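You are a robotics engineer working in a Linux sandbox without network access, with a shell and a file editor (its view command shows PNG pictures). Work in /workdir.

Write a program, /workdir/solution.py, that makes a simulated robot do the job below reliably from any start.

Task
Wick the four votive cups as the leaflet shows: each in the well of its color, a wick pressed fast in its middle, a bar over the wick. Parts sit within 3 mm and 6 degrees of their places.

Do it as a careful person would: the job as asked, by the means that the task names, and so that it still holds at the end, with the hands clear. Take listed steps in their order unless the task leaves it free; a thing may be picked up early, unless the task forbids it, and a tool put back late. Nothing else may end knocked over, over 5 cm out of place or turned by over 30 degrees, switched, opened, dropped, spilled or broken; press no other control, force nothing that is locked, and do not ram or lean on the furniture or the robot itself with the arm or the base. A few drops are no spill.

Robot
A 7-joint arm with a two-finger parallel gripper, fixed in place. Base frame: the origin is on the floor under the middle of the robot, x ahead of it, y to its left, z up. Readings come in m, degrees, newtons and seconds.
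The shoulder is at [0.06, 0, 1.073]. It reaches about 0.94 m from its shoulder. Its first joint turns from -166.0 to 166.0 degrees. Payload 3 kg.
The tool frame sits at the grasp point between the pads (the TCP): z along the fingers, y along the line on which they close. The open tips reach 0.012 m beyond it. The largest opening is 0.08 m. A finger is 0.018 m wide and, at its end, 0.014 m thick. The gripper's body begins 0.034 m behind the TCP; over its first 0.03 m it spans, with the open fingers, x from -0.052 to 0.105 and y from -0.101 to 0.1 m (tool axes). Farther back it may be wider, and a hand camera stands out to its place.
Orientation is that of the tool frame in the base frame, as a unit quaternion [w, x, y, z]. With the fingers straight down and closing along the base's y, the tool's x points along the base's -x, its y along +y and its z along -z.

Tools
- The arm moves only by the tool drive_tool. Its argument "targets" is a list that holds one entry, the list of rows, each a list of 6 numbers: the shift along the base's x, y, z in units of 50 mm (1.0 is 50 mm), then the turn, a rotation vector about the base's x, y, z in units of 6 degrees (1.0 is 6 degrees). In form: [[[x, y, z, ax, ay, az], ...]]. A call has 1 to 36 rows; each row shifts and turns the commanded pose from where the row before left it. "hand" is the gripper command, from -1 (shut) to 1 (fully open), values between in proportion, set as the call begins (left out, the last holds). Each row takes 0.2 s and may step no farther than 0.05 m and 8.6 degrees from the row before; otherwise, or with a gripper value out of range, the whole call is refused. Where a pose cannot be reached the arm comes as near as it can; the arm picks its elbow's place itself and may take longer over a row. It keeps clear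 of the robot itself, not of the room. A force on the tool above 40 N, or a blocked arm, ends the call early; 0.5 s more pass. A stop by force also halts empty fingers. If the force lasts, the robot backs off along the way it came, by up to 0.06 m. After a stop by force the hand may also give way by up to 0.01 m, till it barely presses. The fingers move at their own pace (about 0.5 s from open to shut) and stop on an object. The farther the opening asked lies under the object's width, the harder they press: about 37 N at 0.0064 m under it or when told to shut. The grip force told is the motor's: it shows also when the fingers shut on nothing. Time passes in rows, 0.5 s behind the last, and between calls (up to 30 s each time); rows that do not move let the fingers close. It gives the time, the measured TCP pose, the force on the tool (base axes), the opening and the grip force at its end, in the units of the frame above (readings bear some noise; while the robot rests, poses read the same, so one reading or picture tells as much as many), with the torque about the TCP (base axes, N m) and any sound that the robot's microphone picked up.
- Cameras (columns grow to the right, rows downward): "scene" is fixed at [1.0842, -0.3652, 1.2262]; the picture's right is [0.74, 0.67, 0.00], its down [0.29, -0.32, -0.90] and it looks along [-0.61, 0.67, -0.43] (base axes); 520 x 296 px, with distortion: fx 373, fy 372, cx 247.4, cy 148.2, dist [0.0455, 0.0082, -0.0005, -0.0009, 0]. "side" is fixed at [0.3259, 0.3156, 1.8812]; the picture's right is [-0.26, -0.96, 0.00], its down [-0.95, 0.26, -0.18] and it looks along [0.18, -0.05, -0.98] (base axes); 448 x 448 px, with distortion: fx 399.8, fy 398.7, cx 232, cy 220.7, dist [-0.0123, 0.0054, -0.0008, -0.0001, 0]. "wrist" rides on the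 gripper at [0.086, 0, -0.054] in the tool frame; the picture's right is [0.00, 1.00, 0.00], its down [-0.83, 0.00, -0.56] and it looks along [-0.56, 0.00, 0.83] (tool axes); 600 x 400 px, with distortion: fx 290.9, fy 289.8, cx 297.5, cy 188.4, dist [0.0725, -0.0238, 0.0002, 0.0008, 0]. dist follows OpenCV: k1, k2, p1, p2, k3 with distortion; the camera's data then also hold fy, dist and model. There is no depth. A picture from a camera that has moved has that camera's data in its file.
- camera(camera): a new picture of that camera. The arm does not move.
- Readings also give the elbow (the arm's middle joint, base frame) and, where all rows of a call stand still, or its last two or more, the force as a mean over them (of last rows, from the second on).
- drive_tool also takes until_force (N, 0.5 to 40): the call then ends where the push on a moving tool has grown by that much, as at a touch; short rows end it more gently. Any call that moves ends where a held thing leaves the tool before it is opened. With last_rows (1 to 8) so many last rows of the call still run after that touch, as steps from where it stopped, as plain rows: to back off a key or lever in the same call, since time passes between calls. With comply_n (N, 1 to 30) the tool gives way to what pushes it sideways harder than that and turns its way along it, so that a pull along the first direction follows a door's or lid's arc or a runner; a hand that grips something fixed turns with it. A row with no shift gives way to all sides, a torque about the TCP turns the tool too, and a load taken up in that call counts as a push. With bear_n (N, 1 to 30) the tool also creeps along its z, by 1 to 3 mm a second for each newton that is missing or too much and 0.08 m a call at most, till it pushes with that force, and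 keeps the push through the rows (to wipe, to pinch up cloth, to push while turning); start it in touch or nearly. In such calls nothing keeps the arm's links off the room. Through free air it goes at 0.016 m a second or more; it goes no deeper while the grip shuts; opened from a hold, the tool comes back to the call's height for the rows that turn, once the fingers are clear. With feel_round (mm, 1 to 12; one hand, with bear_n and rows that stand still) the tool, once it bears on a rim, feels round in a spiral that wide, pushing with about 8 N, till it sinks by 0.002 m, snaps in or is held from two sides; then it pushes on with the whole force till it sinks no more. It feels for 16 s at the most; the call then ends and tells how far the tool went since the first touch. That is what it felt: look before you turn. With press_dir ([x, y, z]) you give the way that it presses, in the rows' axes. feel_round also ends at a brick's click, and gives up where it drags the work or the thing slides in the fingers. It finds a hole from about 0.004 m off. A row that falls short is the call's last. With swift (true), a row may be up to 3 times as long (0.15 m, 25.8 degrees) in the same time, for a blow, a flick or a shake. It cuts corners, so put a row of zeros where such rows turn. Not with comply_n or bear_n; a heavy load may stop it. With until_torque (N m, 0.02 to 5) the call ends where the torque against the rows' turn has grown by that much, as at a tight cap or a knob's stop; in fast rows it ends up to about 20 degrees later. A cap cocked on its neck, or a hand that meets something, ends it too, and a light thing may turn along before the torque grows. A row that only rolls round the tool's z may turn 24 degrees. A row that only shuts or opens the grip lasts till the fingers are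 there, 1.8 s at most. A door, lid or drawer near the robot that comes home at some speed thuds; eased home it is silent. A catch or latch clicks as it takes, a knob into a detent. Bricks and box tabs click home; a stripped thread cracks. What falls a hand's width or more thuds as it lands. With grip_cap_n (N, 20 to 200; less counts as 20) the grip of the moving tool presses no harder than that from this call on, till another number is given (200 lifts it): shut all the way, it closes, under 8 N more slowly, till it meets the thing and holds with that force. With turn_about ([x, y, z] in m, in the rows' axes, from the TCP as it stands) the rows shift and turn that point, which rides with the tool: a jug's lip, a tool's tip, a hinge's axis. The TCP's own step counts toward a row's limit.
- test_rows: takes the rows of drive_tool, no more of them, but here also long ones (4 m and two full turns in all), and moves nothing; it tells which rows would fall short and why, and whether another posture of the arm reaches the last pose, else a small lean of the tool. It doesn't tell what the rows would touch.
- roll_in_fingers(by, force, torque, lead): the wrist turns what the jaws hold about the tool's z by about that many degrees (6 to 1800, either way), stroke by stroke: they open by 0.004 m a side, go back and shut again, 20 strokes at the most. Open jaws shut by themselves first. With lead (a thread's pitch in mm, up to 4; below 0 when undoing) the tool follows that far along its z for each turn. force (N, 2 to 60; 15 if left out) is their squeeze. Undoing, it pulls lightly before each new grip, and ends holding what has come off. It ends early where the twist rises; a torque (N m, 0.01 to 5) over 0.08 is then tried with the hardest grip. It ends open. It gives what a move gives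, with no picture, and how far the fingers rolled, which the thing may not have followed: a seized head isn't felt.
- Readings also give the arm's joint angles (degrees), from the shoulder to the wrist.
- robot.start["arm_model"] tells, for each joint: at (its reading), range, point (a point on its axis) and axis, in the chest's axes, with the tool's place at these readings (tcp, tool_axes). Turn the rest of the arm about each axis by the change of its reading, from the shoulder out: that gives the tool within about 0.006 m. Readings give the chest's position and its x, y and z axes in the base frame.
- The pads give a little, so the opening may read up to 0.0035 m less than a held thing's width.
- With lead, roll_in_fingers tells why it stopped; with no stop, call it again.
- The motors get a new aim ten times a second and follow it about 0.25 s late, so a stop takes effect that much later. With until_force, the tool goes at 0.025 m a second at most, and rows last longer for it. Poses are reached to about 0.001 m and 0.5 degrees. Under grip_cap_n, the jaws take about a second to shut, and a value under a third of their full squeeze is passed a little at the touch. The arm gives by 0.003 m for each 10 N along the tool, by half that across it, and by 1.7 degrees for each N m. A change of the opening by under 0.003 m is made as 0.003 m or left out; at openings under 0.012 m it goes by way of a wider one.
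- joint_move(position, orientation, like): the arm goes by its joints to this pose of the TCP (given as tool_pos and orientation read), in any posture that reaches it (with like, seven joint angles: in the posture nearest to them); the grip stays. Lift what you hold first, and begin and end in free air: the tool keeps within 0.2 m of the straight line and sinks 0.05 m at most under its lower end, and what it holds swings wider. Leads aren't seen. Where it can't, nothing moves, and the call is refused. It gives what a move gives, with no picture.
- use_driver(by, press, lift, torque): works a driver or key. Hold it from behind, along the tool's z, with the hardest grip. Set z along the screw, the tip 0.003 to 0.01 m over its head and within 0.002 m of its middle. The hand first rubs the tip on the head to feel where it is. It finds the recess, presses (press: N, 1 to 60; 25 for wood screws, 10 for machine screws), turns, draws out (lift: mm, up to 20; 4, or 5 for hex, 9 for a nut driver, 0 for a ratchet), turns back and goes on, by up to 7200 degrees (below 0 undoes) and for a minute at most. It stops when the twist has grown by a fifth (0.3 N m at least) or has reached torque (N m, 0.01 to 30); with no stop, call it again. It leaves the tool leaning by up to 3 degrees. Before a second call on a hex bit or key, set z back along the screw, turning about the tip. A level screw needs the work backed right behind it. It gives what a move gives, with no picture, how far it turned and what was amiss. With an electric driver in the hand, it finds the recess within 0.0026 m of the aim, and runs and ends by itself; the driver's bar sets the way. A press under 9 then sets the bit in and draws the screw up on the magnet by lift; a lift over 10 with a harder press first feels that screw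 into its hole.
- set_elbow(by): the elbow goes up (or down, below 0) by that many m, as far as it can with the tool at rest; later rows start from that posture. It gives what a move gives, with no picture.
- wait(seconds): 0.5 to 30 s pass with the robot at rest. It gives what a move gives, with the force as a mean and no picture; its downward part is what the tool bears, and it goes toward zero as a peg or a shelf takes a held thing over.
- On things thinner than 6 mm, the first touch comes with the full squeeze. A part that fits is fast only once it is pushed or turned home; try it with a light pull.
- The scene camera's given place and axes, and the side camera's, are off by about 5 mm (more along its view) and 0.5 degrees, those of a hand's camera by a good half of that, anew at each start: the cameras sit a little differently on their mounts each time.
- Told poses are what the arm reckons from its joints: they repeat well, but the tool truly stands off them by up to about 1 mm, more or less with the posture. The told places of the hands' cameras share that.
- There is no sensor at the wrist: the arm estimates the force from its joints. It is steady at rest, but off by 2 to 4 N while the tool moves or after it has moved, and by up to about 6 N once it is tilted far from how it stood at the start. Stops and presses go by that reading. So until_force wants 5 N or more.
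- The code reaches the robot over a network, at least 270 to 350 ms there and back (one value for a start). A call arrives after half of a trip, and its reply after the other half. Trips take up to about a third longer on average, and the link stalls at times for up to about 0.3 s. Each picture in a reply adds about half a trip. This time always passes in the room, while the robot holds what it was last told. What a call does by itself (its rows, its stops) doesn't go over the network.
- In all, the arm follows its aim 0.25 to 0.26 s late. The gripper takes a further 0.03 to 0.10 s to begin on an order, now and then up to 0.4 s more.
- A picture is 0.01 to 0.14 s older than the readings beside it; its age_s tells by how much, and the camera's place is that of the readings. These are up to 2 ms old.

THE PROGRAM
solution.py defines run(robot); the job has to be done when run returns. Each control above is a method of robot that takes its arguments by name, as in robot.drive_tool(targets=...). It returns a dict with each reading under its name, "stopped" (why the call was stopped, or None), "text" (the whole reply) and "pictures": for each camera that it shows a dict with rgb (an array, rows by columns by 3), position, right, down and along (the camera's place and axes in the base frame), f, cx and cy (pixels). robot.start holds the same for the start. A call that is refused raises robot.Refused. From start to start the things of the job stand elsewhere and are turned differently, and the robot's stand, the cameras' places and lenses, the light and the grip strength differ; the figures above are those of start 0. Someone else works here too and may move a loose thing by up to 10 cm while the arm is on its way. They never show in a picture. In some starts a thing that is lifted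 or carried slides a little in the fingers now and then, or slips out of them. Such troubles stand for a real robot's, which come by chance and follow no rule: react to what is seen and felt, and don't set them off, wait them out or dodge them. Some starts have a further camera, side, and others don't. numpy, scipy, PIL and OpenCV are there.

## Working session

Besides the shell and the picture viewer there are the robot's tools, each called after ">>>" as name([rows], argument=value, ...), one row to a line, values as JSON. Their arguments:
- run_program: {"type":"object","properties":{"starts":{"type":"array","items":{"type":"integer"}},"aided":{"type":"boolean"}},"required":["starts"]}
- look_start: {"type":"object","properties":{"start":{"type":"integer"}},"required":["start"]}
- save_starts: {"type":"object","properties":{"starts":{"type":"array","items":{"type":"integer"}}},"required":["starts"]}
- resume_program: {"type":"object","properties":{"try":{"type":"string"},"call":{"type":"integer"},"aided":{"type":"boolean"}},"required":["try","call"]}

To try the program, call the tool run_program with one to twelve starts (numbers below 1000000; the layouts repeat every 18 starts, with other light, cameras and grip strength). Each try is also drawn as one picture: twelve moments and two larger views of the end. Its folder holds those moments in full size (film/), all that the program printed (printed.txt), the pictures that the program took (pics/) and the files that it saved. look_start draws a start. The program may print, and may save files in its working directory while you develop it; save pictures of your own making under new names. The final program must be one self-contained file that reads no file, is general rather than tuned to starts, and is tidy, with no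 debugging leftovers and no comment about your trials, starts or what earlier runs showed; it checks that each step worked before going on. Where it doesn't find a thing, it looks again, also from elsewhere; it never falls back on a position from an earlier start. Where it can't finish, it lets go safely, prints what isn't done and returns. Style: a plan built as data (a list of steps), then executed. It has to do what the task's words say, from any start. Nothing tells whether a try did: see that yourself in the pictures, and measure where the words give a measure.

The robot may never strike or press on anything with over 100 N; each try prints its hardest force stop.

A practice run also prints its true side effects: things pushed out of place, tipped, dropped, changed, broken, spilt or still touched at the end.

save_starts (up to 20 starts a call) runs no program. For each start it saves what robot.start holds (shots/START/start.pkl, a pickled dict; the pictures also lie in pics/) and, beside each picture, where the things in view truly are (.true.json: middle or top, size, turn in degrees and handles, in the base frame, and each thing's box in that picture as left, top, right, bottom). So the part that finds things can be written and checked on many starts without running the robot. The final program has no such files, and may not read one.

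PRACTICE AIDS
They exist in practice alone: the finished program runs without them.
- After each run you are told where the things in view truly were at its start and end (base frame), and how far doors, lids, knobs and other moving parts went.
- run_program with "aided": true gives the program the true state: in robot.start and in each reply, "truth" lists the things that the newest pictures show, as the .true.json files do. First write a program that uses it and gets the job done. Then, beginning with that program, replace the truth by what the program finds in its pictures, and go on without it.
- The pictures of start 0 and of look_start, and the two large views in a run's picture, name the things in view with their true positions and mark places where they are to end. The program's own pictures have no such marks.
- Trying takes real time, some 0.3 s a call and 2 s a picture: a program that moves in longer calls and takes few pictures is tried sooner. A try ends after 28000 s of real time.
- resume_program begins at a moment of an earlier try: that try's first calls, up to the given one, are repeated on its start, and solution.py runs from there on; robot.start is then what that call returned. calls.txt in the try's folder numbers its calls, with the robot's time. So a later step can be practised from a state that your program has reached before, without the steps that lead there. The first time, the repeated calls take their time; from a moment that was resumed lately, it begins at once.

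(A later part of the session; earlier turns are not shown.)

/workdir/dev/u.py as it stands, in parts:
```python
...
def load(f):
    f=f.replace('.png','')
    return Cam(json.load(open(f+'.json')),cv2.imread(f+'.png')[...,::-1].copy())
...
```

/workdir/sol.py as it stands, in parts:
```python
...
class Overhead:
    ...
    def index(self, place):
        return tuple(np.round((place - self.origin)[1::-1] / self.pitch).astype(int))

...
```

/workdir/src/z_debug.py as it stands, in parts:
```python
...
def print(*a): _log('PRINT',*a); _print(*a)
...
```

View /tmp/a.png

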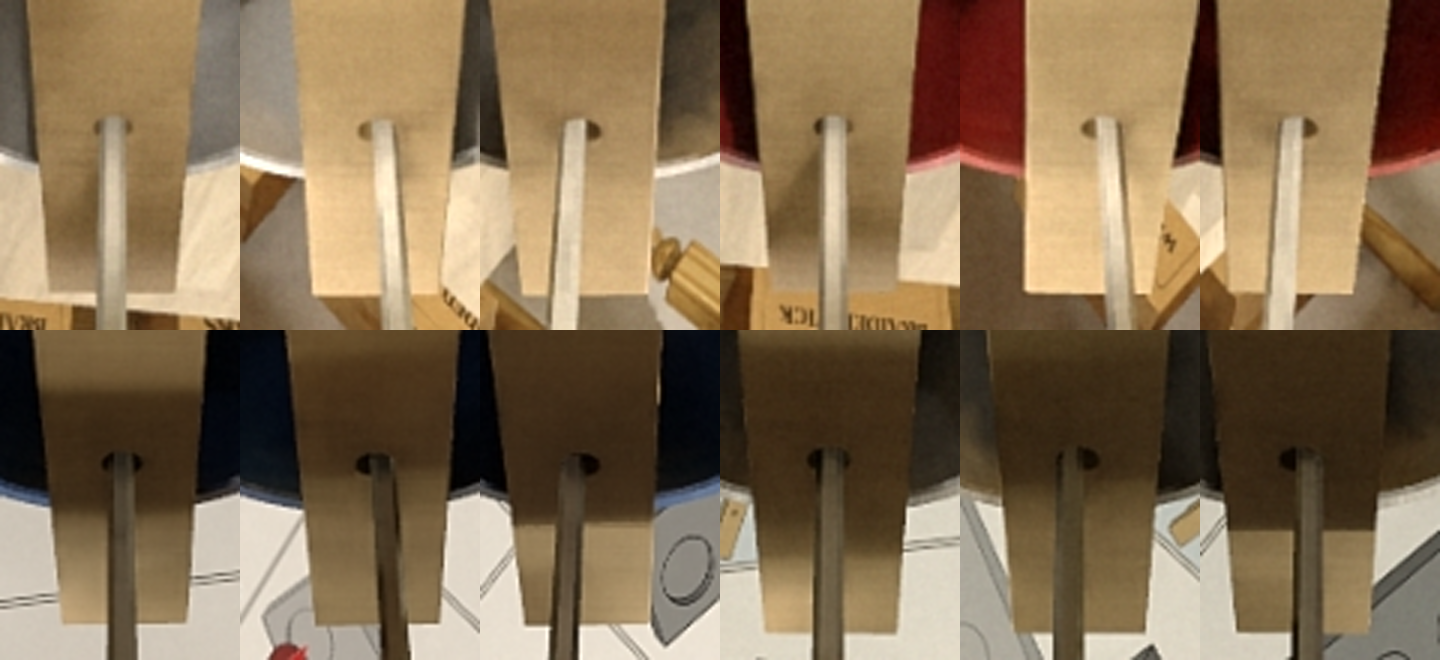

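```bash
cd /workdir && python3 - <<'E'
import pickle,json,numpy as np
np.set_printoptions(precision=1,suppress=True,linewidth=220)
rows=pickle.load(open('/tmp/rows2.pkl','rb')); C={}
for r in rows[:60]:
    if r['d'] not in C: C[r['d']]=({e['n']:e for e in json.load(open(r['d']+'/log.json'))},{int(a[0]):a for a in json.load(open(r['d']+'/aim.json'))})
    log,A=C[r['d']]; e0,e1=log[r['n']],log[r['ns']]
    print(r['s'],int(r['ok']),np.array(e0['tool_pos'])*1000,(np.array(e1['tool_pos'])-e0['tool_pos'])*1000,np.subtract(e1['joint angles'],e0['joint angles']),end=' | ' if rows.index(r)%2==0 else '\n')
E
sed -n 1,60p dev/t23.py | cut -c1-200; grep -il lattice dev/*
```

```text
142 1 [-90.1 689.  861. ] [ -0.1   0.2 -42.1] [ 0.6  4.2 -0.8 -0.6 -1.1 -3.5  0.6] | 142 1 [ -8.5 662.7 860.4] [ -0.1   0.3 -40.3] [ 0.4  4.3 -0.5 -0.6 -1.  -3.8  0.6]
142 0 [ 73.3 631.1 860.8] [ -0.3   1.  -39.3] [ 0.1  4.5  0.  -0.6 -0.7 -3.9  0.4] | 142 1 [154.4 604.5 860.9] [ -0.3  -0.8 -42.1] [-1.1  4.7  1.3 -0.3  0.7 -4.4 -0.5]
143 1 [ 60.6 737.2 861.1] [  0.2  -0.3 -41.7] [ 0.5  3.9 -0.7 -0.6 -0.8 -3.3  0.4] | 143 1 [146.5 729.1 861.1] [  0.1   0.6 -43.5] [ 0.4  4.3 -0.5 -0.9 -0.8 -3.4  0.4]
143 1 [231.9 722.1 861.2] [  0.7   0.  -43.1] [ 0.2  4.2 -0.3 -0.7 -0.6 -3.4  0.2] | 143 0 [317.3 714.2 860.8] [ -0.1  -0.1 -41.6] [ 0.1  4.  -0.2 -0.7 -0.5 -3.3  0.2]
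144 0 [600.4 277.  860.8] [ -0.2   0.8 -43. ] [-2.4  4.8  3.2 -0.7  2.8 -4.  -1.7] | 144 0 [593.3 363.6 861. ] [  0.   -0.3 -42.3] [-2.1  4.4  2.8 -0.6  2.2 -3.8 -1.2]
144 1 [587.6 448.2 861.2] [ -0.3  -0.4 -42.6] [-1.7  4.   2.4 -0.6  1.5 -3.6 -0.8] | 144 1 [581.  533.9 860.7] [  0.2   0.4 -41.3] [-1.4  3.6  2.3 -1.   0.9 -3.1 -0.2]
145 0 [313.8 571.5 860.6] [  0.8  -0.4 -40.6] [ 1.8  4.4 -2.4 -0.6 -2.8 -3.6  1.7] | 145 0 [260.  505.1 861.4] [ -0.2  -0.6 -42. ] [ 3.9  5.3 -5.1 -0.9 -5.7 -3.8  3.8]
145 1 [206.3 438.1 861.5] [ -0.5   0.1 -41.8] [  8.5   7.2 -10.5  -1.6 -11.7  -3.7   8.4] | 145 1 [150.5 372.7 860.8] [ -0.7  -0.1 -42.1] [-11.  -18.1  21.9  -2.1  48.   -5.2 -34.1]
146 0 [351.  604.6 861.8] [ -0.6  -0.3 -41.9] [ 1.9  3.8 -2.8 -0.6 -2.3 -3.4  1.2] | 146 1 [221.5 492.3 861.2] [  0.2  -0.3 -41.8] [ 5.7  5.2 -7.2 -1.3 -6.7 -3.3  4.4]
147 0 [505.4 482.7 861.2] [  0.    0.1 -41.5] [-0.6  4.5  0.8 -0.6  0.4 -3.9 -0.3] | 147 1 [459.5 555.6 861.1] [ -0.6   0.2 -42.2] [-0.6  4.3  0.8 -0.5  0.4 -3.9 -0.2]
148 0 [-118.1  663.2  861.2] [  0.1  -0.1 -41.6] [ 0.1  4.2 -0.3 -0.5 -0.9 -3.7  0.5] | 148 1 [-30.7 665.9 861.3] [  0.    1.  -42.6] [-0.2  4.6  0.1 -0.7 -0.5 -3.9  0.2]
148 0 [ 55.2 666.3 861.1] [  0.2   0.2 -41.8] [ 0.5  4.5 -0.6 -0.5  1.5 -3.9 -1. ] | 148 0 [139.9 666.8 860.9] [ -0.6   0.  -42.2] [ 0.3  4.5 -0.2 -0.6  1.7 -3.8 -1. ]
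149 1 [293.2 610.2 861.2] [ -0.1  -0.6 -41.7] [ 1.8  4.2 -2.5 -0.5 -2.5 -3.6  1.4] | 149 1 [209.5 587.5 860.5] [ -0.2  -0.3 -41.9] [ 2.4  4.7 -3.2 -0.7 -3.5 -3.8  2.2]
149 0 [126.1 567.5 861. ] [ -0.5  -0.7 -42.2] [ 3.1  5.1 -4.1 -0.7 -4.6 -3.9  3. ] | 149 1 [ 44.1 545.  861.3] [ -0.6  -0.4 -42.4] [ 3.9  5.4 -4.9 -1.  -5.5 -3.9  3.7]
150 0 [234.4 463.2 860.7] [  0.5  -0.2 -40.8] [-2.3  6.1  2.9 -0.6  4.1 -5.1 -3. ] | 150 0 [245.2 549.6 861.1] [  0.4   0.3 -40.9] [-2.9  4.9  3.5 -0.8  3.4 -4.  -2.3]
150 0 [253.7 634.4 861.3] [  0.3  -0.6 -42.1] [-2.   4.1  2.6 -0.6  1.8 -3.7 -1. ] | 151 1 [428.1 526.9 861.4] [  0.2  -0.3 -42.7] [ 0.7  4.7 -1.  -0.6 -1.2 -4.   0.7]
151 1 [488.7 465.5 860.7] [ -0.1   0.5 -40.7] [ 0.4  4.5 -0.4 -0.5 -0.8 -4.   0.6] | 151 1 [550.1 403.6 861.2] [ -0.2   0.1 -42.1] [ 0.   4.7  0.  -0.5 -0.4 -4.1  0.3]
151 1 [609.8 342.9 860.7] [ -0.1   0.5 -42. ] [-0.1  4.6  0.  -0.6 -0.2 -4.   0.2] | 152 1 [-47.  547.9 860.7] [  0.4   0.7 -41.5] [ 3.9  5.1 -5.  -1.2 -5.1 -3.4  3.2]
152 0 [ 26.6 593.2 860.7] [  0.2   0.1 -41.7] [ 3.   4.7 -4.  -1.  -4.  -3.5  2.5] | 152 1 [ 99.2 637.8 860.4] [  0.5   0.2 -40.9] [ 2.1  4.2 -2.9 -0.8 -2.8 -3.3  1.6]
152 0 [172.3 683.7 861.3] [  0.1  -0.1 -41.9] [ 0.6  4.5 -1.1 -0.9 -3.1 -2.9  1.6] | 153 0 [465.9 577.9 861.2] [ -0.1   0.1 -42.3] [ 1.4  4.  -2.1 -0.8 -1.7 -3.4  0.7]
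153 1 [385.6 550.3 860.8] [  0.    0.2 -41.7] [ 2.3  4.3 -3.1 -0.8 -2.9 -3.4  1.7] | 153 1 [303.1 522.8 861.3] [  0.4   0.4 -41.9] [ 3.7  4.6 -4.8 -1.1 -4.5 -3.4  2.8]
153 1 [222.5 497.  861.2] [  0.2  -0.4 -43.2] [ 5.7  5.3 -7.1 -1.3 -6.6 -3.4  4.3] | 154 0 [459.7 520.6 861. ] [  0.1  -0.1 -41. ] [-0.2  4.3  0.3 -0.5  0.2 -4.  -0.1]
154 1 [411.1 449.6 860.9] [  0.6  -0.2 -42. ] [-0.2  5.3  0.2 -0.5  0.2 -4.8 -0.2] | 154 1 [363.3 378.2 861.4] [  0.    0.1 -40.5] [-0.2  6.2  0.1 -0.4  0.  -5.7  0. ]
154 0 [316.3 305.7 861.1] [ -0.9   0.2 -41.8] [ 3.7  8.1 -2.9 -0.5  3.5 -7.5 -2.5] | 155 1 [  1.4 596.4 860.9] [ -0.3  -0.4 -41.3] [ 2.1  4.7 -2.3 -0.4 -0.4 -4.5  0.2]
155 1 [ 85.5 588.2 861.5] [ -0.2   0.2 -42.1] [ 0.1  5.1 -0.2 -0.6 -1.  -4.5  0.7] | 155 1 [171.1 578.2 860.8] [  0.1  -0.6 -42.1] [ 1.6  5.  -1.6 -0.4  0.6 -4.7 -0.5]
155 1 [258.5 570.2 861.1] [  0.2   0.2 -42.6] [ 1.4  5.  -1.4 -0.6  1.2 -4.5 -0.8] | 156 0 [  1.4 747.2 861.6] [  1.    0.4 -42. ] [ 0.   4.2 -0.1 -1.   2.  -3.  -0.9]
156 0 [ 19.2 662.9 860.9] [ -0.5   0.  -42.4] [-1.8  4.3  2.4 -0.7  1.6 -3.7 -0.9] | 156 0 [ 34.7 577.4 861.2] [ -0.4   0.  -40.7] [-2.8  4.8  3.6 -0.6  3.3 -4.1 -2.2]
156 1 [ 50.9 494.9 860.9] [  0.2  -0.1 -40.3] [-5.7  6.   7.1 -1.1  7.6 -3.9 -5.5] | 157 0 [332.6 400.2 861.6] [  0.2   0.5 -42.4] [ 8.1  5.1 -9.8 -1.7 -7.8 -3.2  5.3]
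157 1 [392.4 461.1 860.9] [ -0.4  -0.2 -42.3] [ 4.1  4.1 -5.5 -0.9 -4.6 -3.2  2.7] | 157 0 [453.2 523.1 861.2] [  0.1   0.1 -41.9] [ 2.4  3.6 -3.6 -0.8 -2.6 -3.3  1.2]
158 0 [327.9 550.5 860.8] [  0.1   0.5 -40.6] [-2.8  4.3  3.6 -0.8  2.9 -3.6 -1.7] | 158 0 [321.3 465.7 860.8] [  0.5   0.4 -40. ] [-5.   5.   6.1 -1.1  5.4 -3.6 -3.7]
import glob,re
for f in sorted(glob.glob('runs/*/out.txt')):
    L=open(f).read().split('\n')
    for i,l in enumerate(L):
        if 'PRINT' in l and 'slipped out' in l and not any('DROP' in x for x in L[i-3:i]):
            t=float(l.split()[0]); 
            prev=[x for x in L[:i] if ('pick_up' in x or '< approach' in x or '< take' in x)][-1:]
            st=[x for x in L[max(i-4,0):i] if 'STOP' in x][-1:]
            m=re.findall(r'\[(-?\d\.\d+), (-?\d\.\d+), (\d\.\d+)\]',st[0]) if st else []
            ap=[x for x in L[:i] if '> approach' in x or '> take' in x][-1:]
            print(f.split('/')[1],t,l.split('PRINT')[1][:42],'| since',round(t-float(prev[0].split()[0]),1) if prev else None,'| at',m[:1],'| from',re.sub(' +',' ',ap[0].split('approach')[-1])[:40] if
dev/vis.py
```

```bash
cd /workdir && grep -n -i lattice dev/vis.py | head -3; python3 - <<'E'
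import json,numpy as np
np.set_printoptions(precision=1,suppress=True,linewidth=220)
A=np.array(json.load(open('runs/051_start162/aim.json')))
print(A[(A[:,0]>520)&(A[:,0]<600)])
E
```

```text
102:def lattice(step,n): return step*np.array([(a,b,0) for a in range(-n,n+1) for b in range(-n,n+1)])
123:        spots=p+lattice(0.8*o.pitch,2)
[[ 521.    -0.2   -0.5    1.5    6.5  -85.8    0.3    7.     0.     4.4]
 [ 523.     0.7   -0.5    2.1    0.4   -0.1    0.3    6.     0.     3.9]
 [ 525.     0.7   -0.7    1.9    0.     0.    39.4    3.     0.     2.4]
 [ 526.     0.2   -0.3    2.1  -95.5  -49.1  125.2    7.     0.     1.8]
 [ 528.    -0.6    0.1   -0.2   94.6   48.7 -165.4    8.     0.     2. ]
 [ 531.    -0.4   -0.6   -0.1    1.3   -0.1  -34.8    3.     0.     0.5]
 [ 532.     0.    -0.7    0.3   -0.2    0.7  -45.1    6.     0.     2.9]
 [ 533.     0.    -0.6    0.5    0.     0.     0.     3.     0.     2.5]
 [ 534.    -0.4   -0.8   -0.     0.     0.    20.     6.     0.    -0.2]
 [ 535.    -0.1   -0.8    0.1    0.     0.   104.9    7.     0.    -0.4]
 [ 537.     0.     0.     0.5    0.     0.     0.    11.     0.     0. ]
 [ 539.     0.4   -0.5    0.8    0.     0.     0.    19.     0.     3.1]
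 [ 541.     0.4   -0.2    0.6    0.     0.     0.     9.     0.     1.8]
 [ 542.     0.2   -0.1    0.5   -0.5   -0.6   -0.5    2.     0.     1.3]
 [ 543.    -0.1   -0.7   -0.6    0.3    0.  -100.     7.     0.     3.4]
 [ 544.    -0.4   -1.1   -0.3    0.3    0.6  -10.9    2.     0.     3.2]
 [ 545.    -0.2   -1.     4.5    0.3    0.4  -12.9    6.     1.     1.3]
 [ 546.    -2.    -1.6   -5.4    0.     0.     0.     2.     0.     8.7]
 [ 547.    -2.    -1.7   -5.4    0.     0.     0.     3.     0.     1.9]
 [ 548.    -4.4   -1.1   -9.2    0.     0.    30.     6.     0.     0.3]
 [ 549.    -4.5   -0.9   -9.7    0.     0.    54.     4.     0.     2.1]
 [ 550.    -4.2   -1.4   -9.7    3.2    0.8    0.5    6.     0.     3.4]
 [ 552.    -4.7   -1.1   -9.6    2.9  -39.2  -13.     4.     0.     2.6]
 [ 554.    -4.3   -0.8   -9.1   -5.3   79.4   -0.1    5.     0.     2.3]
 [ 556.    -4.4   -1.2   -9.8    2.5  -40.2  -12.5    4.     0.     1.9]
 [ 558.    -4.4   -1.2   -9.7   -0.5   -1.   -18.3    5.     0.     2.4]
 [ 559.    -4.4   -1.2   -9.6    0.     0.     0.     7.     0.     2.3]
 [ 561.    -4.3   -1.1   -9.6    0.     0.     4.     6.     0.     0.6]
 [ 564.    -4.    -1.5   -9.7   -0.3    0.3    0.     2.     0.     0.5]
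 [ 566.    -4.2   -1.8   -8.9    0.     0.    -2.     4.     0.     0.2]
 [ 567.    -4.1   -1.4   -9.7    0.     0.    -1.     3.     0.     1. ]
 [ 568.    -3.9   -1.5   -9.3    0.     0.    -1.     3.     0.     1.1]
 [ 569.    -3.9   -1.4   -8.5    0.     0.    -1.     3.     0.     3.6]
 [ 570.    -3.7   -1.2   -9.     0.     0.     5.     7.     0.    -1.2]
 [ 572.    -3.7   -1.3   -9.6    0.     0.    -2.     4.     0.     0.7]
 [ 573.    -4.4   -2.    -9.7    0.     0.    -1.     3.     0.     0.9]
 [ 574.    -4.4   -2.    -9.5    0.     0.    -1.     3.     0.     1. ]
 [ 575.    -4.4   -1.9   -8.9    0.     0.    -1.     3.     0.     2.6]
 [ 576.    -4.    -1.6   -9.8    0.     0.     5.     7.     0.     0.1]
 [ 578.    -3.8   -1.4   -9.4    0.     0.    -2.     4.     0.     1.2]
 [ 579.    -3.8   -1.6   -9.2    0.     0.    -1.     3.     0.     1.8]
 [ 580.    -3.6   -1.5   -9.2    0.     0.    -1.     3.     0.     2.5]
 [ 581.    -3.7   -1.4   -8.8    0.     0.    -1.     3.     0.     3.1]
 [ 582.    -3.5   -1.4   -7.8    0.     0.    -1.     3.     0.     5.1]
 [ 583.    -3.4   -1.3   -7.1    0.     0.    -1.     3.     0.     5.9]
 [ 584.    -3.6   -1.5   -6.     0.     0.    -1.     3.     0.     8.5]
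 [ 585.    -4.    -1.6   -9.8    0.     0.     6.     8.     0.     1.2]
 [ 587.    -3.8   -1.7   -9.     0.     0.    -2.     4.     0.     1.3]
 [ 588.    -3.7   -1.6   -8.8    0.     0.    -1.     3.     0.     2.3]
 [ 589.    -3.9   -1.1   -8.2    0.     0.    -1.     3.     0.     3.7]
 [ 590.    -4.5   -1.1   -9.8    0.     0.     5.     7.     0.     0.3]
 [ 592.    -4.5   -1.3   -9.5    0.     0.    -2.     4.     0.     0.7]
 [ 593.    -4.5   -1.3   -9.3    0.     0.    -1.     3.     0.     1.4]
 [ 594.    -4.5   -1.2   -8.9    0.     0.    -1.     3.     0.     2.6]
 [ 595.    -4.3   -1.2   -8.     0.     0.    -1.     3.     0.     2.8]
 [ 596.    -4.    -1.    -7.2    0.     0.    -1.     3.     0.     5.3]
 [ 597.    -4.4   -1.7   -9.8    0.     0.     5.     7.     0.     1.6]
 [ 599.    -4.5   -1.5   -8.9    0.     0.    -2.     4.     0.     1.9]]
```

```bash
cd /workdir && ls -d runs/04[4-9]* | sed 's/_start.*//' | uniq -c; ls runs/048* runs/047* | head -30; cat dev/exp11.py | cut -c1-240
```

```text
      4 runs/044
      6 runs/045
     10 runs/046
      1 runs/047
      1 runs/048
     10 runs/049
runs/047_start137:
calls.txt
film
film.png
out.txt
pics
printed.txt
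solution.py
trials.txt

runs/048_start137:
calls.txt
film
film.png
out.txt
pics
printed.txt
solution.py
trials.txt


# ---- bench: how the arm follows small commands, seen by the camera
def run(robot):
    a=Arm(robot); out=open('trials.txt','w'); s=stance_at([0.128,0.572,0.95],84)
    a.follow(sweep(a.stance,s)+sweep(s,stance_at([0.128,0.572,0.80],84),0.02))
    a.drive([],rest=5); p0=a.place; aim=np.zeros(3); v0=View(a.picture(),np.zeros(6),0.08); P=pose_at([0.128,0.572],0.76,-6)
    P=measure('plate',v0,P,FREE,(0.006,0.006,0))[0]; pts=carry(grid(np.linspace(-.1,.1,200),np.linspace(-.06,.06,120),0),P); pts=pts[v0.shows(pts)]; c0=v0.colours(pts)[:,1]; last=np.zeros(3); T=turn([0,0,-84])
    def go(tag,d,n=1,rest=2,**k):
        nonlocal aim,last
        d=T.T@np.array(d,float)/1000; aim=aim+d; a.drive([(d/n,np.zeros(3))]*n,rest=rest,**k); v=View(a.picture(),np.zeros(6),0.08); v.place,v.axes=v0.place,v0.axes
        def r(x): e=v.colours(pts-x/1000)[:,1]-c0; return e-e.mean()
        last=least_squares(r,aim*1000+1e-3,diff_step=None,x_scale=1,jac=lambda x:np.stack([(r(x+0.1*e)-r(x-0.1*e))/0.2 for e in np.eye(3)],1),max_nfev=8).x
        out.write('%s aim %s told-aim %s seen-aim %s F %s\n'%(tag,np.round(T@aim*1000,2),np.round(T@(a.place-p0-aim)*1000,1),np.round(T@(last-aim*1000),2),np.round(T@a.reading['force'],1))); out.flush()
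    for i in range(12): go('z',[0,0,0.25])
    for i in range(8): go('z',[0,0,-0.25])
    for i in range(8): go('y',[0,0.25,0])
    for i in range(8): go('x',[0.25,0,0])
    for s in(2,4):
        for i in range(3): go('up',[0,0,s]); go('dn',[0,0,-s])
```

```bash
cd /workdir && cat runs/048_start137/trials.txt | cut -c1-150; echo; head -50 runs/047_start137/trials.txt | cut -c1-150
```

```text
z aim [0.   0.   0.25] told-aim [ 0.   0.  -0.2] seen-aim [ 0.01 -0.03 -0.24] F [-0.3  0.1 -0.5]
z aim [0.  0.  0.5] told-aim [ 0.   0.  -0.5] seen-aim [ 0.01 -0.02 -0.49] F [-0.3  0.1 -0.4]
z aim [0.   0.   0.75] told-aim [ 0.   0.  -0.8] seen-aim [ 0.01 -0.   -0.75] F [-0.3  0.1 -0.4]
z aim [0. 0. 1.] told-aim [ 0.  0. -1.] seen-aim [ 0.   -0.   -0.99] F [-0.3 -0.  -0.4]
z aim [0.   0.   1.25] told-aim [ 0.3 -0.2 -0.3] seen-aim [ 0.01 -0.   -0.29] F [-0.3 -0.4 -0.9]
z aim [0.  0.  1.5] told-aim [ 0.3 -0.2 -0.6] seen-aim [ 0.01 -0.02 -0.51] F [-0.2 -0.4 -1. ]
z aim [0.   0.   1.75] told-aim [ 0.3 -0.2 -0.8] seen-aim [ 0.01 -0.02 -0.76] F [-0.2 -0.4 -0.9]
z aim [0. 0. 2.] told-aim [ 0.3 -0.2 -1.1] seen-aim [ 0.01 -0.01 -1.02] F [-0.2 -0.4 -0.9]
z aim [0.   0.   2.25] told-aim [ 0.3 -0.2 -1.3] seen-aim [ 0.01 -0.01 -1.27] F [-0.3 -0.4 -0.9]
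z aim [0.  0.  2.5] told-aim [ 0.1 -0.3 -0.5] seen-aim [ 0.01 -0.04 -0.56] F [-0.1 -0.4 -1.3]
z aim [0.   0.   2.75] told-aim [ 0.1 -0.3 -0.7] seen-aim [ 0.03 -0.02 -0.78] F [ 0.1 -0.5 -1.2]
z aim [0. 0. 3.] told-aim [ 0.1 -0.3 -1. ] seen-aim [ 0.03 -0.04 -1.03] F [-0.  -0.5 -1.2]
z aim [0.   0.   2.75] told-aim [ 0.1 -0.3 -0.7] seen-aim [ 0.03 -0.02 -0.79] F [-0.1 -0.4 -1.3]
z aim [0.  0.  2.5] told-aim [ 0.1 -0.3 -0.5] seen-aim [ 0.03 -0.03 -0.53] F [-0.  -0.5 -1.2]
z aim [0.   0.   2.25] told-aim [ 0.1 -0.3 -0.2] seen-aim [ 0.03 -0.04 -0.29] F [ 0.  -0.4 -1.2]
z aim [0. 0. 2.] told-aim [ 0.1  0.  -1.3] seen-aim [ 0.04 -0.04 -0.99] F [-0.2 -0.4 -0.4]
z aim [0.   0.   1.75] told-aim [ 0.1  0.  -1. ] seen-aim [ 0.03 -0.03 -0.75] F [-0.1 -0.5 -0.3]
z aim [0.  0.  1.5] told-aim [ 0.1  0.  -0.8] seen-aim [ 0.03 -0.03 -0.5 ] F [-0.1 -0.5 -0.4]
z aim [0.   0.   1.25] told-aim [ 0.1  0.  -0.5] seen-aim [ 0.03 -0.05 -0.25] F [-0.1 -0.5 -0.4]
z aim [0. 0. 1.] told-aim [ 0.1  0.  -0.3] seen-aim [ 0.03 -0.05 -0.  ] F [-0.1 -0.5 -0.5]
y aim [0.   0.25 1.  ] told-aim [ 0.1 -0.2 -0.3] seen-aim [ 0.03 -0.29  0.  ] F [-0.2 -0.5 -0.5]
y aim [0.  0.5 1. ] told-aim [ 0.2  0.2 -0.1] seen-aim [ 0.25  0.39 -0.02] F [-0.7 -0.9 -0.9]
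y aim [0.   0.75 1.  ] told-aim [ 0.2 -0.  -0.1] seen-aim [0.25 0.12 0.01] F [-0.6 -0.9 -0.9]
y aim [0. 1. 1.] told-aim [ 0.2 -0.3  0. ] seen-aim [ 0.25 -0.12  0.01] F [-0.6 -0.9 -0.9]
y aim [0.   1.25 1.  ] told-aim [ 0.2 -0.5 -0.1] seen-aim [ 0.25 -0.37  0.02] F [-0.7 -0.8 -0.9]
y aim [0.  1.5 1. ] told-aim [-0.6 -0.4  0. ] seen-aim [-0.71 -0.42  0.05] F [-0.4 -0.8 -0.9]
y aim [0.   1.75 1.  ] told-aim [-0.3  0.2 -0.3] seen-aim [-0.52  0.22  0.06] F [-0.5 -1.  -0.3]
y aim [0. 2. 1.] told-aim [-0.3 -0.1 -0.2] seen-aim [-0.51 -0.04  0.09] F [-0.6 -1.1 -0.3]
x aim [0.25 2.   1.  ] told-aim [-0.5 -0.1 -0.2] seen-aim [-0.76 -0.04  0.08] F [-0.5 -0.9 -0.3]
x aim [0.5 2.  1. ] told-aim [-0.8 -0.1 -0.2] seen-aim [-1.01 -0.03  0.09] F [-0.6 -1.  -0.2]
x aim [0.75 2.   1.  ] told-aim [-0.2 -0.2 -0.1] seen-aim [-0.31 -0.29  0.07] F [-0.8 -0.3 -0.5]
x aim [1. 2. 1.] told-aim [-0.4 -0.2  0. ] seen-aim [-0.55 -0.29  0.08] F [-0.9 -0.3 -0.5]
x aim [1.25 2.   1.  ] told-aim [-0.6 -0.2  0. ] seen-aim [-0.8  -0.27  0.08] F [-0.8 -0.3 -0.4]
x aim [1.5 2.  1. ] told-aim [-0.9 -0.2  0. ] seen-aim [-1.05 -0.27  0.08] F [-0.9 -0.4 -0.4]
x aim [1.75 2.   1.  ] told-aim [-1.1 -0.2  0. ] seen-aim [-1.3  -0.26  0.08] F [-0.9 -0.4 -0.5]
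x aim [2. 2. 1.] told-aim [-0.3 -0.3 -0.1] seen-aim [-0.62 -0.48  0.  ] F [-1.3 -0.3 -0.5]
up aim [2. 2. 3.] told-aim [-0.5 -0.4 -0.5] seen-aim [-0.54 -0.45 -0.55] F [-1.1 -0.4 -1.1]
dn aim [2. 2. 1.] told-aim [-0.5 -0.5 -0.6] seen-aim [-0.59 -0.5  -0.46] F [-0.7 -1.4 -0.1]
up aim [2. 2. 3.] told-aim [-0.4 -0.4 -0.8] seen-aim [-0.56 -0.45 -0.59] F [-1.2 -0.8 -1.5]
dn aim [2. 2. 1.] told-aim [-0.5 -0.5 -0.6] seen-aim [-0.57 -0.51 -0.44] F [-0.8 -0.9 -0.2]
up aim [2. 2. 3.] told-aim [-0.6 -0.4 -0.4] seen-aim [-0.55 -0.48 -0.58] F [-1.4 -0.7 -1.2]
dn aim [2. 2. 1.] told-aim [-0.5 -0.4 -0.7] seen-aim [-0.55 -0.54 -0.42] F [-0.3 -1.  -0.2]
up aim [2. 2. 5.] told-aim [-0.6 -0.4 -0.7] seen-aim [-0.6  -0.47 -0.73] F [-1.4 -0.3 -1.1]
dn aim [2. 2. 1.] told-aim [-0.5 -0.5 -0.8] seen-aim [-0.66 -0.54 -0.55] F [-0.4  0.2 -0.1]
up aim [2. 2. 5.] told-aim [-0.4 -0.3 -0.5] seen-aim [-0.61 -0.5  -0.76] F [-1.  -0.2 -1.3]
dn aim [2. 2. 1.] told-aim [-0.7 -0.5 -0.7] seen-aim [-0.68 -0.53 -0.54] F [-0.4  0.8  0.9]
up aim [2. 2. 5.] told-aim [-0.5 -0.5 -0.3] seen-aim [-0.65 -0.45 -0.39] F [-0.7  0.3 -1.6]
dn aim [2. 2. 1.] told-aim [-0.4 -0.1 -0.5] seen-aim [-0.55 -0.3  -0.41] F [-0.8  0.  -0.2]

z aim [ 0.    0.   -0.25] err [0.  0.  0.2] rot [0. 0. 0.] F [-0.6 -1.   1.1] elbow [0. 0. 0.]
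z aim [ 0.   0.  -0.5] err [0.  0.  0.5] rot [0. 0. 0.] F [-0.4 -1.1  1.2] elbow [0. 0. 0.]
z aim [ 0.    0.   -0.75] err [0.  0.  0.8] rot [0. 0. 0.] F [-0.6 -1.   1.1] elbow [0. 0. 0.]
z aim [ 0.  0. -1.] err [-0.1 -0.1 -0.2] rot [0. 0. 0.] F [-0.2 -0.3  1.1] elbow [ 1.2 -0.3  0.1]
z aim [ 0.    0.   -1.25] err [-0.1 -0.1  0.1] rot [0. 0. 0.] F [-0.2 -0.5  1.2] elbow [ 1.2 -0.3  0.1]
z aim [ 0.   0.  -1.5] err [-0.1 -0.1  0.3] rot [0. 0. 0.] F [-0.3 -0.4  1.1] elbow [ 1.2 -0.3  0.1]
z aim [ 0.    0.   -1.75] err [-0.1 -0.1  0.6] rot [0. 0. 0.] F [-0.2 -0.5  1.1] elbow [ 1.2 -0.3  0.1]
z aim [ 0.  0. -2.] err [-0.1 -0.1  0.8] rot [0. 0. 0.] F [-0.3 -0.5  1.1] elbow [ 1.2 -0.3  0.1]
z aim [ 0.    0.   -2.25] err [ 0.1 -0.   0.2] rot [0. 0. 0.] F [ 0.  -0.7  2. ] elbow [ 1.4 -0.5 -1. ]
z aim [ 0.   0.  -2.5] err [ 0.1 -0.   0.5] rot [0. 0. 0.] F [ 0.  -0.7  2. ] elbow [ 1.4 -0.5 -1. ]
z aim [ 0.    0.   -2.75] err [ 0.1 -0.   0.7] rot [0. 0. 0.] F [ 0.  -0.7  2. ] elbow [ 1.4 -0.5 -1. ]
z aim [ 0.  0. -3.] err [ 0.1 -0.   1. ] rot [0. 0. 0.] F [ 0.  -0.7  2. ] elbow [ 1.4 -0.5 -1. ]
z aim [ 0.    0.   -3.25] err [ 0.1 -0.   1.2] rot [0. 0. 0.] F [ 0.  -0.7  1.9] elbow [ 1.4 -0.5 -1. ]
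z aim [ 0.   0.  -3.5] err [ 0.  -0.1  0.6] rot [0. 0. 0.] F [-0.1 -0.1  1.8] elbow [ 1.4 -0.5 -1. ]
wait aim [ 0.   0.  -3.5] err [ 0.  -0.1  0.6] rot [0. 0. 0.] F [-0.1  0.   1.9] elbow [ 1.4 -0.5 -1. ]
wait aim [ 0.   0.  -3.5] err [ 0.  -0.1  0.6] rot [0. 0. 0.] F [-0.1  0.   2. ] elbow [ 1.4 -0.5 -1. ]
wait aim [ 0.   0.  -3.5] err [ 0.  -0.1  0.6] rot [0. 0. 0.] F [-0.1  0.   1.9] elbow [ 1.4 -0.5 -1. ]
x aim [ 0.25  0.   -3.5 ] err [-0.2 -0.1  0.6] rot [0. 0. 0.] F [-0.1  0.   2. ] elbow [ 1.4 -0.5 -1. ]
x aim [ 0.5  0.  -3.5] err [-0.5 -0.1  0.6] rot [0. 0. 0.] F [-0.1  0.   2. ] elbow [ 1.4 -0.5 -1. ]
x aim [ 0.75  0.   -3.5 ] err [-0.  -0.   0.6] rot [0. 0. 0.] F [-1.  -0.6  0.9] elbow [ 2.7 -1.  -0.9]
x aim [ 1.   0.  -3.5] err [-0.3 -0.   0.6] rot [0. 0. 0.] F [-1.1 -0.4  1. ] elbow [ 2.7 -1.  -0.9]
x aim [ 1.25 -0.   -3.5 ] err [-0.5 -0.   0.6] rot [0. 0. 0.] F [-1.2 -0.5  1. ] elbow [ 2.7 -1.  -0.9]
x aim [ 1.5 -0.  -3.5] err [0.2 0.1 0.5] rot [0. 0. 0.] F [-1.5 -1.1  0.4] elbow [ 2.7 -0.9 -1.8]
x aim [ 1.75 -0.   -3.5 ] err [-0.1  0.1  0.5] rot [0. 0. 0.] F [-1.4 -1.   0.4] elbow [ 2.7 -0.9 -1.8]
x aim [ 2.  -0.  -3.5] err [-0.3  0.1  0.5] rot [0. 0. 0.] F [-1.4 -1.   0.3] elbow [ 2.7 -0.9 -1.8]
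x aim [ 2.25 -0.   -3.5 ] err [-0.6  0.1  0.5] rot [0. 0. 0.] F [-1.5 -1.1  0.3] elbow [ 2.7 -0.9 -1.8]
x aim [ 2.5 -0.  -3.5] err [-0.1 -0.1  0.7] rot [0. 0. 0.] F [-1.  -0.9 -0.1] elbow [ 3.6 -0.4 -1.9]
y aim [ 2.5   0.25 -3.5 ] err [-0.1 -0.4  0.7] rot [0. 0. 0.] F [-1.  -0.8  0. ] elbow [ 3.6 -0.4 -1.9]
y aim [ 2.5  0.5 -3.5] err [-0.1 -0.6  0.7] rot [0. 0. 0.] F [-1.  -0.7 -0.1] elbow [ 3.6 -0.4 -1.9]
y aim [ 2.5   0.75 -3.5 ] err [-0.1 -0.9  0.7] rot [0. 0. 0.] F [-0.9 -0.8 -0.1] elbow [ 3.6 -0.4 -1.9]
y aim [ 2.5  1.  -3.5] err [-0.1 -0.1  0.7] rot [0. 0. 0.] F [-1.1 -1.5 -0.4] elbow [ 3.6 -0.4 -1.9]
y aim [ 2.5   1.25 -3.5 ] err [-0.2 -0.5  0.7] rot [0. 0. 0.] F [-1.2 -1.4 -0.3] elbow [ 3.6 -0.4 -1.9]
y aim [ 2.5  1.5 -3.5] err [-0.2 -0.7  0.7] rot [0. 0. 0.] F [-1.2 -1.4 -0.3] elbow [ 3.6 -0.4 -1.9]
y aim [ 2.5   1.75 -3.5 ] err [-0.2 -1.   0.7] rot [0. 0. 0.] F [-1.1 -1.3 -0.4] elbow [ 3.6 -0.4 -1.9]
y aim [ 2.5  2.  -3.5] err [-0.2 -1.2  0.7] rot [0. 0. 0.] F [-1.1 -1.3 -0.3] elbow [ 3.6 -0.4 -1.9]
y aim [ 2.5   2.25 -3.5 ] err [-0.6 -0.2  0.6] rot [0. 0. 0.] F [-0.9 -1.7 -0.3] elbow [ 3.6 -0.4 -1.9]
y aim [ 2.5  2.5 -3.5] err [-0.6 -0.5  0.5] rot [0. 0. 0.] F [-0.9 -1.6 -0.3] elbow [ 3.6 -0.4 -1.9]
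up aim [ 2.5  2.5 -2. ] err [-0.6 -0.5  0.4] rot [0. 0. 0.] F [-1.1 -1.5 -0.9] elbow [ 2.3 -0.  -1. ]
dn aim [ 2.5  2.5 -3.5] err [-0.6 -0.6  0.6] rot [0. 0. 0.] F [-1.1 -1.7 -0.2] elbow [ 3.6 -0.3 -1.9]
up aim [ 2.5  2.5 -2. ] err [-0.6 -0.7  0.2] rot [0. 0. 0.] F [-1.  -1.3 -0.9] elbow [ 2.2  0.1 -0.9]
dn aim [ 2.5  2.5 -3.5] err [-0.6 -0.6  0.5] rot [0. 0. 0.] F [-0.6 -1.4  0. ] elbow [ 3.6 -0.3 -1.9]
up aim [ 2.5  2.5 -2. ] err [-0.8 -0.6  0.4] rot [0. 0. 0.] F [-0.4 -1.3 -0.5] elbow [ 2.2  0.1 -0.9]
dn aim [ 2.5  2.5 -3.5] err [-0.7 -0.4  0.8] rot [0. 0. 0.] F [-0.2 -1.  -0.2] elbow [ 3.4 -0.2 -2. ]
up aim [ 2.5  2.5 -1. ] err [-0.7 -0.6  0.9] rot [0. 0. 0.] F [-0.2 -1.1 -1. ] elbow [ 2.3 -0.  -0.8]
dn aim [ 2.5  2.5 -3.5] err [-0.4 -0.7  0.8] rot [0. 0. 0.] F [-0.2 -0.8  0.1] elbow [ 3.7 -0.2 -1.8]
up aim [ 2.5  2.5 -1. ] err [-0.5 -0.7  0.5] rot [0. 0. 0.] F [ 0.1 -1.6 -1.7] elbow [ 2.2 -0.  -0.8]
dn aim [ 2.5  2.5 -3.5] err [-0.6 -0.6  1. ] rot [0. 0. 0.] F [ 0.3 -1.2 -0.4] elbow [ 2.8 -0.8 -2. ]
up aim [ 2.5  2.5 -1. ] err [-0.5 -0.6  0.6] rot [0. 0. 0.] F [-0.1 -0.8 -1.8] elbow [ 2.2 -0.  -0.9]
dn aim [ 2.5  2.5 -3.5] err [-0.6 -0.6  0.8] rot [0. 0. 0.] F [-0.2 -0.9 -0.2] elbow [ 2.7 -0.6 -1.8]
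up aim [2.5 2.5 0.5] err [-0.5 -0.7  1. ] rot [-0.1 -0.1 -0. ] F [-0.8 -0.9 -1.4] elbow [ 1.5 -0.4  0.1]
```

```bash
cd /workdir && python3 - <<'E'
import json,numpy as np,glob
np.set_printoptions(precision=2,suppress=True,linewidth=220)
for d in sorted(glob.glob('runs/052_*'))[:8]:
    L=json.load(open(d+'/log.json')); P=np.unique(np.array([e['tool_pos'] for e in L if e['tool_pos'][2]<0.9]),axis=0)*1000
    per=np.arange(0.5,2.0,0.0002); s=''
    for i in range(3):
        c=np.exp(2j*np.pi*P[:,i,None]/per).mean(0); k=np.abs(c).argmax(); c1=np.exp(2j*np.pi*P[:,i]).mean()
        s+=' | %s best %.4f (%.2f) at1 %.2f ph %.2f'%('xyz'[i],per[k],abs(c[k]),abs(c1),np.angle(c1)/2/np.pi)
    print(d[-3:],len(P),s)
    f=json.load(open(sorted(glob.glob(d+'/pics/*_wrist.json'))[5])); 
print(f)
Q=np.array([e['orientation'] for e in L]); print(Q[100:130])
E
```

```text
145 215  | x best 1.9468 (0.25) at1 0.07 ph 0.10 | y best 1.0580 (0.20) at1 0.08 ph 0.35 | z best 1.8208 (0.22) at1 0.09 ph -0.37
148 199  | x best 1.9956 (0.29) at1 0.19 ph 0.06 | y best 0.7468 (0.20) at1 0.04 ph -0.14 | z best 1.8042 (0.25) at1 0.06 ph 0.34
154 239  | x best 1.8352 (0.23) at1 0.07 ph 0.06 | y best 1.8334 (0.30) at1 0.11 ph 0.36 | z best 1.8308 (0.23) at1 0.14 ph -0.04
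155 164  | x best 1.9466 (0.22) at1 0.03 ph 0.01 | y best 0.8870 (0.20) at1 0.04 ph 0.06 | z best 0.7224 (0.18) at1 0.12 ph 0.36
156 114  | x best 0.7242 (0.33) at1 0.17 ph 0.09 | y best 0.9632 (0.25) at1 0.15 ph 0.46 | z best 0.5000 (0.22) at1 0.04 ph 0.04
157 207  | x best 1.9998 (0.22) at1 0.06 ph -0.02 | y best 1.3146 (0.21) at1 0.13 ph -0.18 | z best 1.1424 (0.18) at1 0.12 ph 0.47
159 116  | x best 1.9864 (0.38) at1 0.09 ph -0.38 | y best 0.6224 (0.27) at1 0.13 ph -0.45 | z best 0.5268 (0.25) at1 0.09 ph 0.15
160 114  | x best 1.9764 (0.28) at1 0.04 ph 0.36 | y best 1.9678 (0.27) at1 0.11 ph 0.21 | z best 1.8204 (0.31) at1 0.08 ph 0.10
{'position': [0.3989, 0.3699, 1.1423], 'right': [-0.7385, 0.6743, 0.0053], 'down': [0.6603, 0.7215, 0.2085], 'along': [0.1368, 0.1575, -0.978], 'f': 290.9, 'cx': 297.5, 'cy': 188.4, 'fy': 289.8, 'dist': [0.0725, -0.0238, 0.0002, 0.0008, 0], 'model': 'radial', 'age_s': 0.043}
[[ 0.   -0.57  0.82  0.  ]
 [ 0.   -0.58  0.82  0.  ]
 [ 0.   -0.58  0.82  0.  ]
 [ 0.   -0.58  0.82  0.  ]
 [ 0.   -0.58  0.82  0.  ]
 [ 0.   -0.58  0.82  0.  ]
 [ 0.   -0.58  0.82  0.  ]
 [ 0.   -0.58  0.82  0.  ]
 [ 0.   -0.58  0.82  0.  ]
 [ 0.   -0.58  0.82  0.  ]
 [-0.   -0.31  0.95  0.  ]
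 [ 0.   -0.31  0.95 -0.  ]
 [ 0.   -0.31  0.95 -0.  ]
 [-0.   -0.57  0.82  0.  ]
 [-0.   -0.57  0.82  0.  ]
 [-0.   -0.57  0.82  0.  ]
 [-0.   -0.57  0.82  0.  ]
 [-0.   -0.57  0.82  0.  ]
 [-0.   -0.57  0.82  0.  ]
 [ 0.   -0.57  0.82 -0.  ]
 [ 0.   -0.57  0.82 -0.  ]
 [ 0.   -0.57  0.82 -0.  ]
 [ 0.   -0.57  0.82 -0.  ]
 [ 0.   -0.57  0.82 -0.  ]
 [ 0.   -0.57  0.82 -0.  ]
 [ 0.   -0.57  0.82 -0.  ]
 [ 0.   -0.57  0.82 -0.  ]
 [ 0.   -0.57  0.82 -0.  ]
 [ 0.   -0.57  0.82 -0.  ]
 [ 0.   -0.57  0.82 -0.  ]]
```

```bash
cd /workdir && ls && wc -l src/*.py dev/*.py | tail -80 && cat dev/build.sh
```

```text
dev
pics
runs
shots
sol.py
solution.py
src
start0
   504 dev/a_vision_v2.py
   504 dev/a_vision_v3.py
   608 dev/a_vision_v4.py
   628 dev/a_vision_v5.py
   112 dev/aided.py
     5 dev/at.py
   727 dev/b_job_v1.py
   816 dev/b_job_v2.py
   823 dev/b_job_v3.py
   937 dev/b_job_v4.py
  1007 dev/b_job_v5.py
  1019 dev/b_job_v6.py
    42 dev/base.py
    66 dev/collect.py
    17 dev/crop.py
     8 dev/dl2.py
    28 dev/drop.py
    15 dev/ds.py
    58 dev/exp.py
    64 dev/exp10.py
    20 dev/exp11.py
    81 dev/exp12.py
    41 dev/exp13.py
    65 dev/exp2.py
    15 dev/exp3.py
    15 dev/exp4.py
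    13 dev/exp5.py
    31 dev/exp6.py
    33 dev/exp7.py
    56 dev/exp8.py
    37 dev/exp9.py
     9 dev/fk.py
    32 dev/gentle.py
    67 dev/head.py
    44 dev/judge.py
    11 dev/m.py
    24 dev/mont.py
    28 dev/plan.py
    27 dev/probe.py
    14 dev/stat.py
    16 dev/t1.py
    12 dev/t10.py
    57 dev/t11.py
    18 dev/t12.py
    28 dev/t13.py
    18 dev/t14.py
    16 dev/t15.py
    16 dev/t16.py
    26 dev/t17.py
    23 dev/t18.py
    18 dev/t19.py
    10 dev/t2.py
    12 dev/t20.py
    24 dev/t21.py
    14 dev/t22.py
    11 dev/t23.py
    15 dev/t24.py
    40 dev/t25.py
    21 dev/t26.py
    19 dev/t27.py
    21 dev/t28.py
    15 dev/t29.py
    17 dev/t3.py
    10 dev/t30.py
    32 dev/t31.py
    11 dev/t32.py
    16 dev/t33.py
    21 dev/t34.py
    14 dev/t35.py
    12 dev/t36.py
    21 dev/t4.py
    33 dev/t5.py
    16 dev/t6.py
    38 dev/t7.py
    17 dev/t8.py
    25 dev/t9.py
     8 dev/tr.py
    25 dev/u.py
   226 dev/vis.py
 11863 total
#!/bin/sh
cd /workdir; cat src/a_vision.py src/b_job.py > sol.py
if [ "$1" = final ]; then cp sol.py solution.py; else cat sol.py src/z_debug.py $2 > solution.py; fi
python3 -c "import ast;ast.parse(open('/workdir/solution.py').read())"
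```

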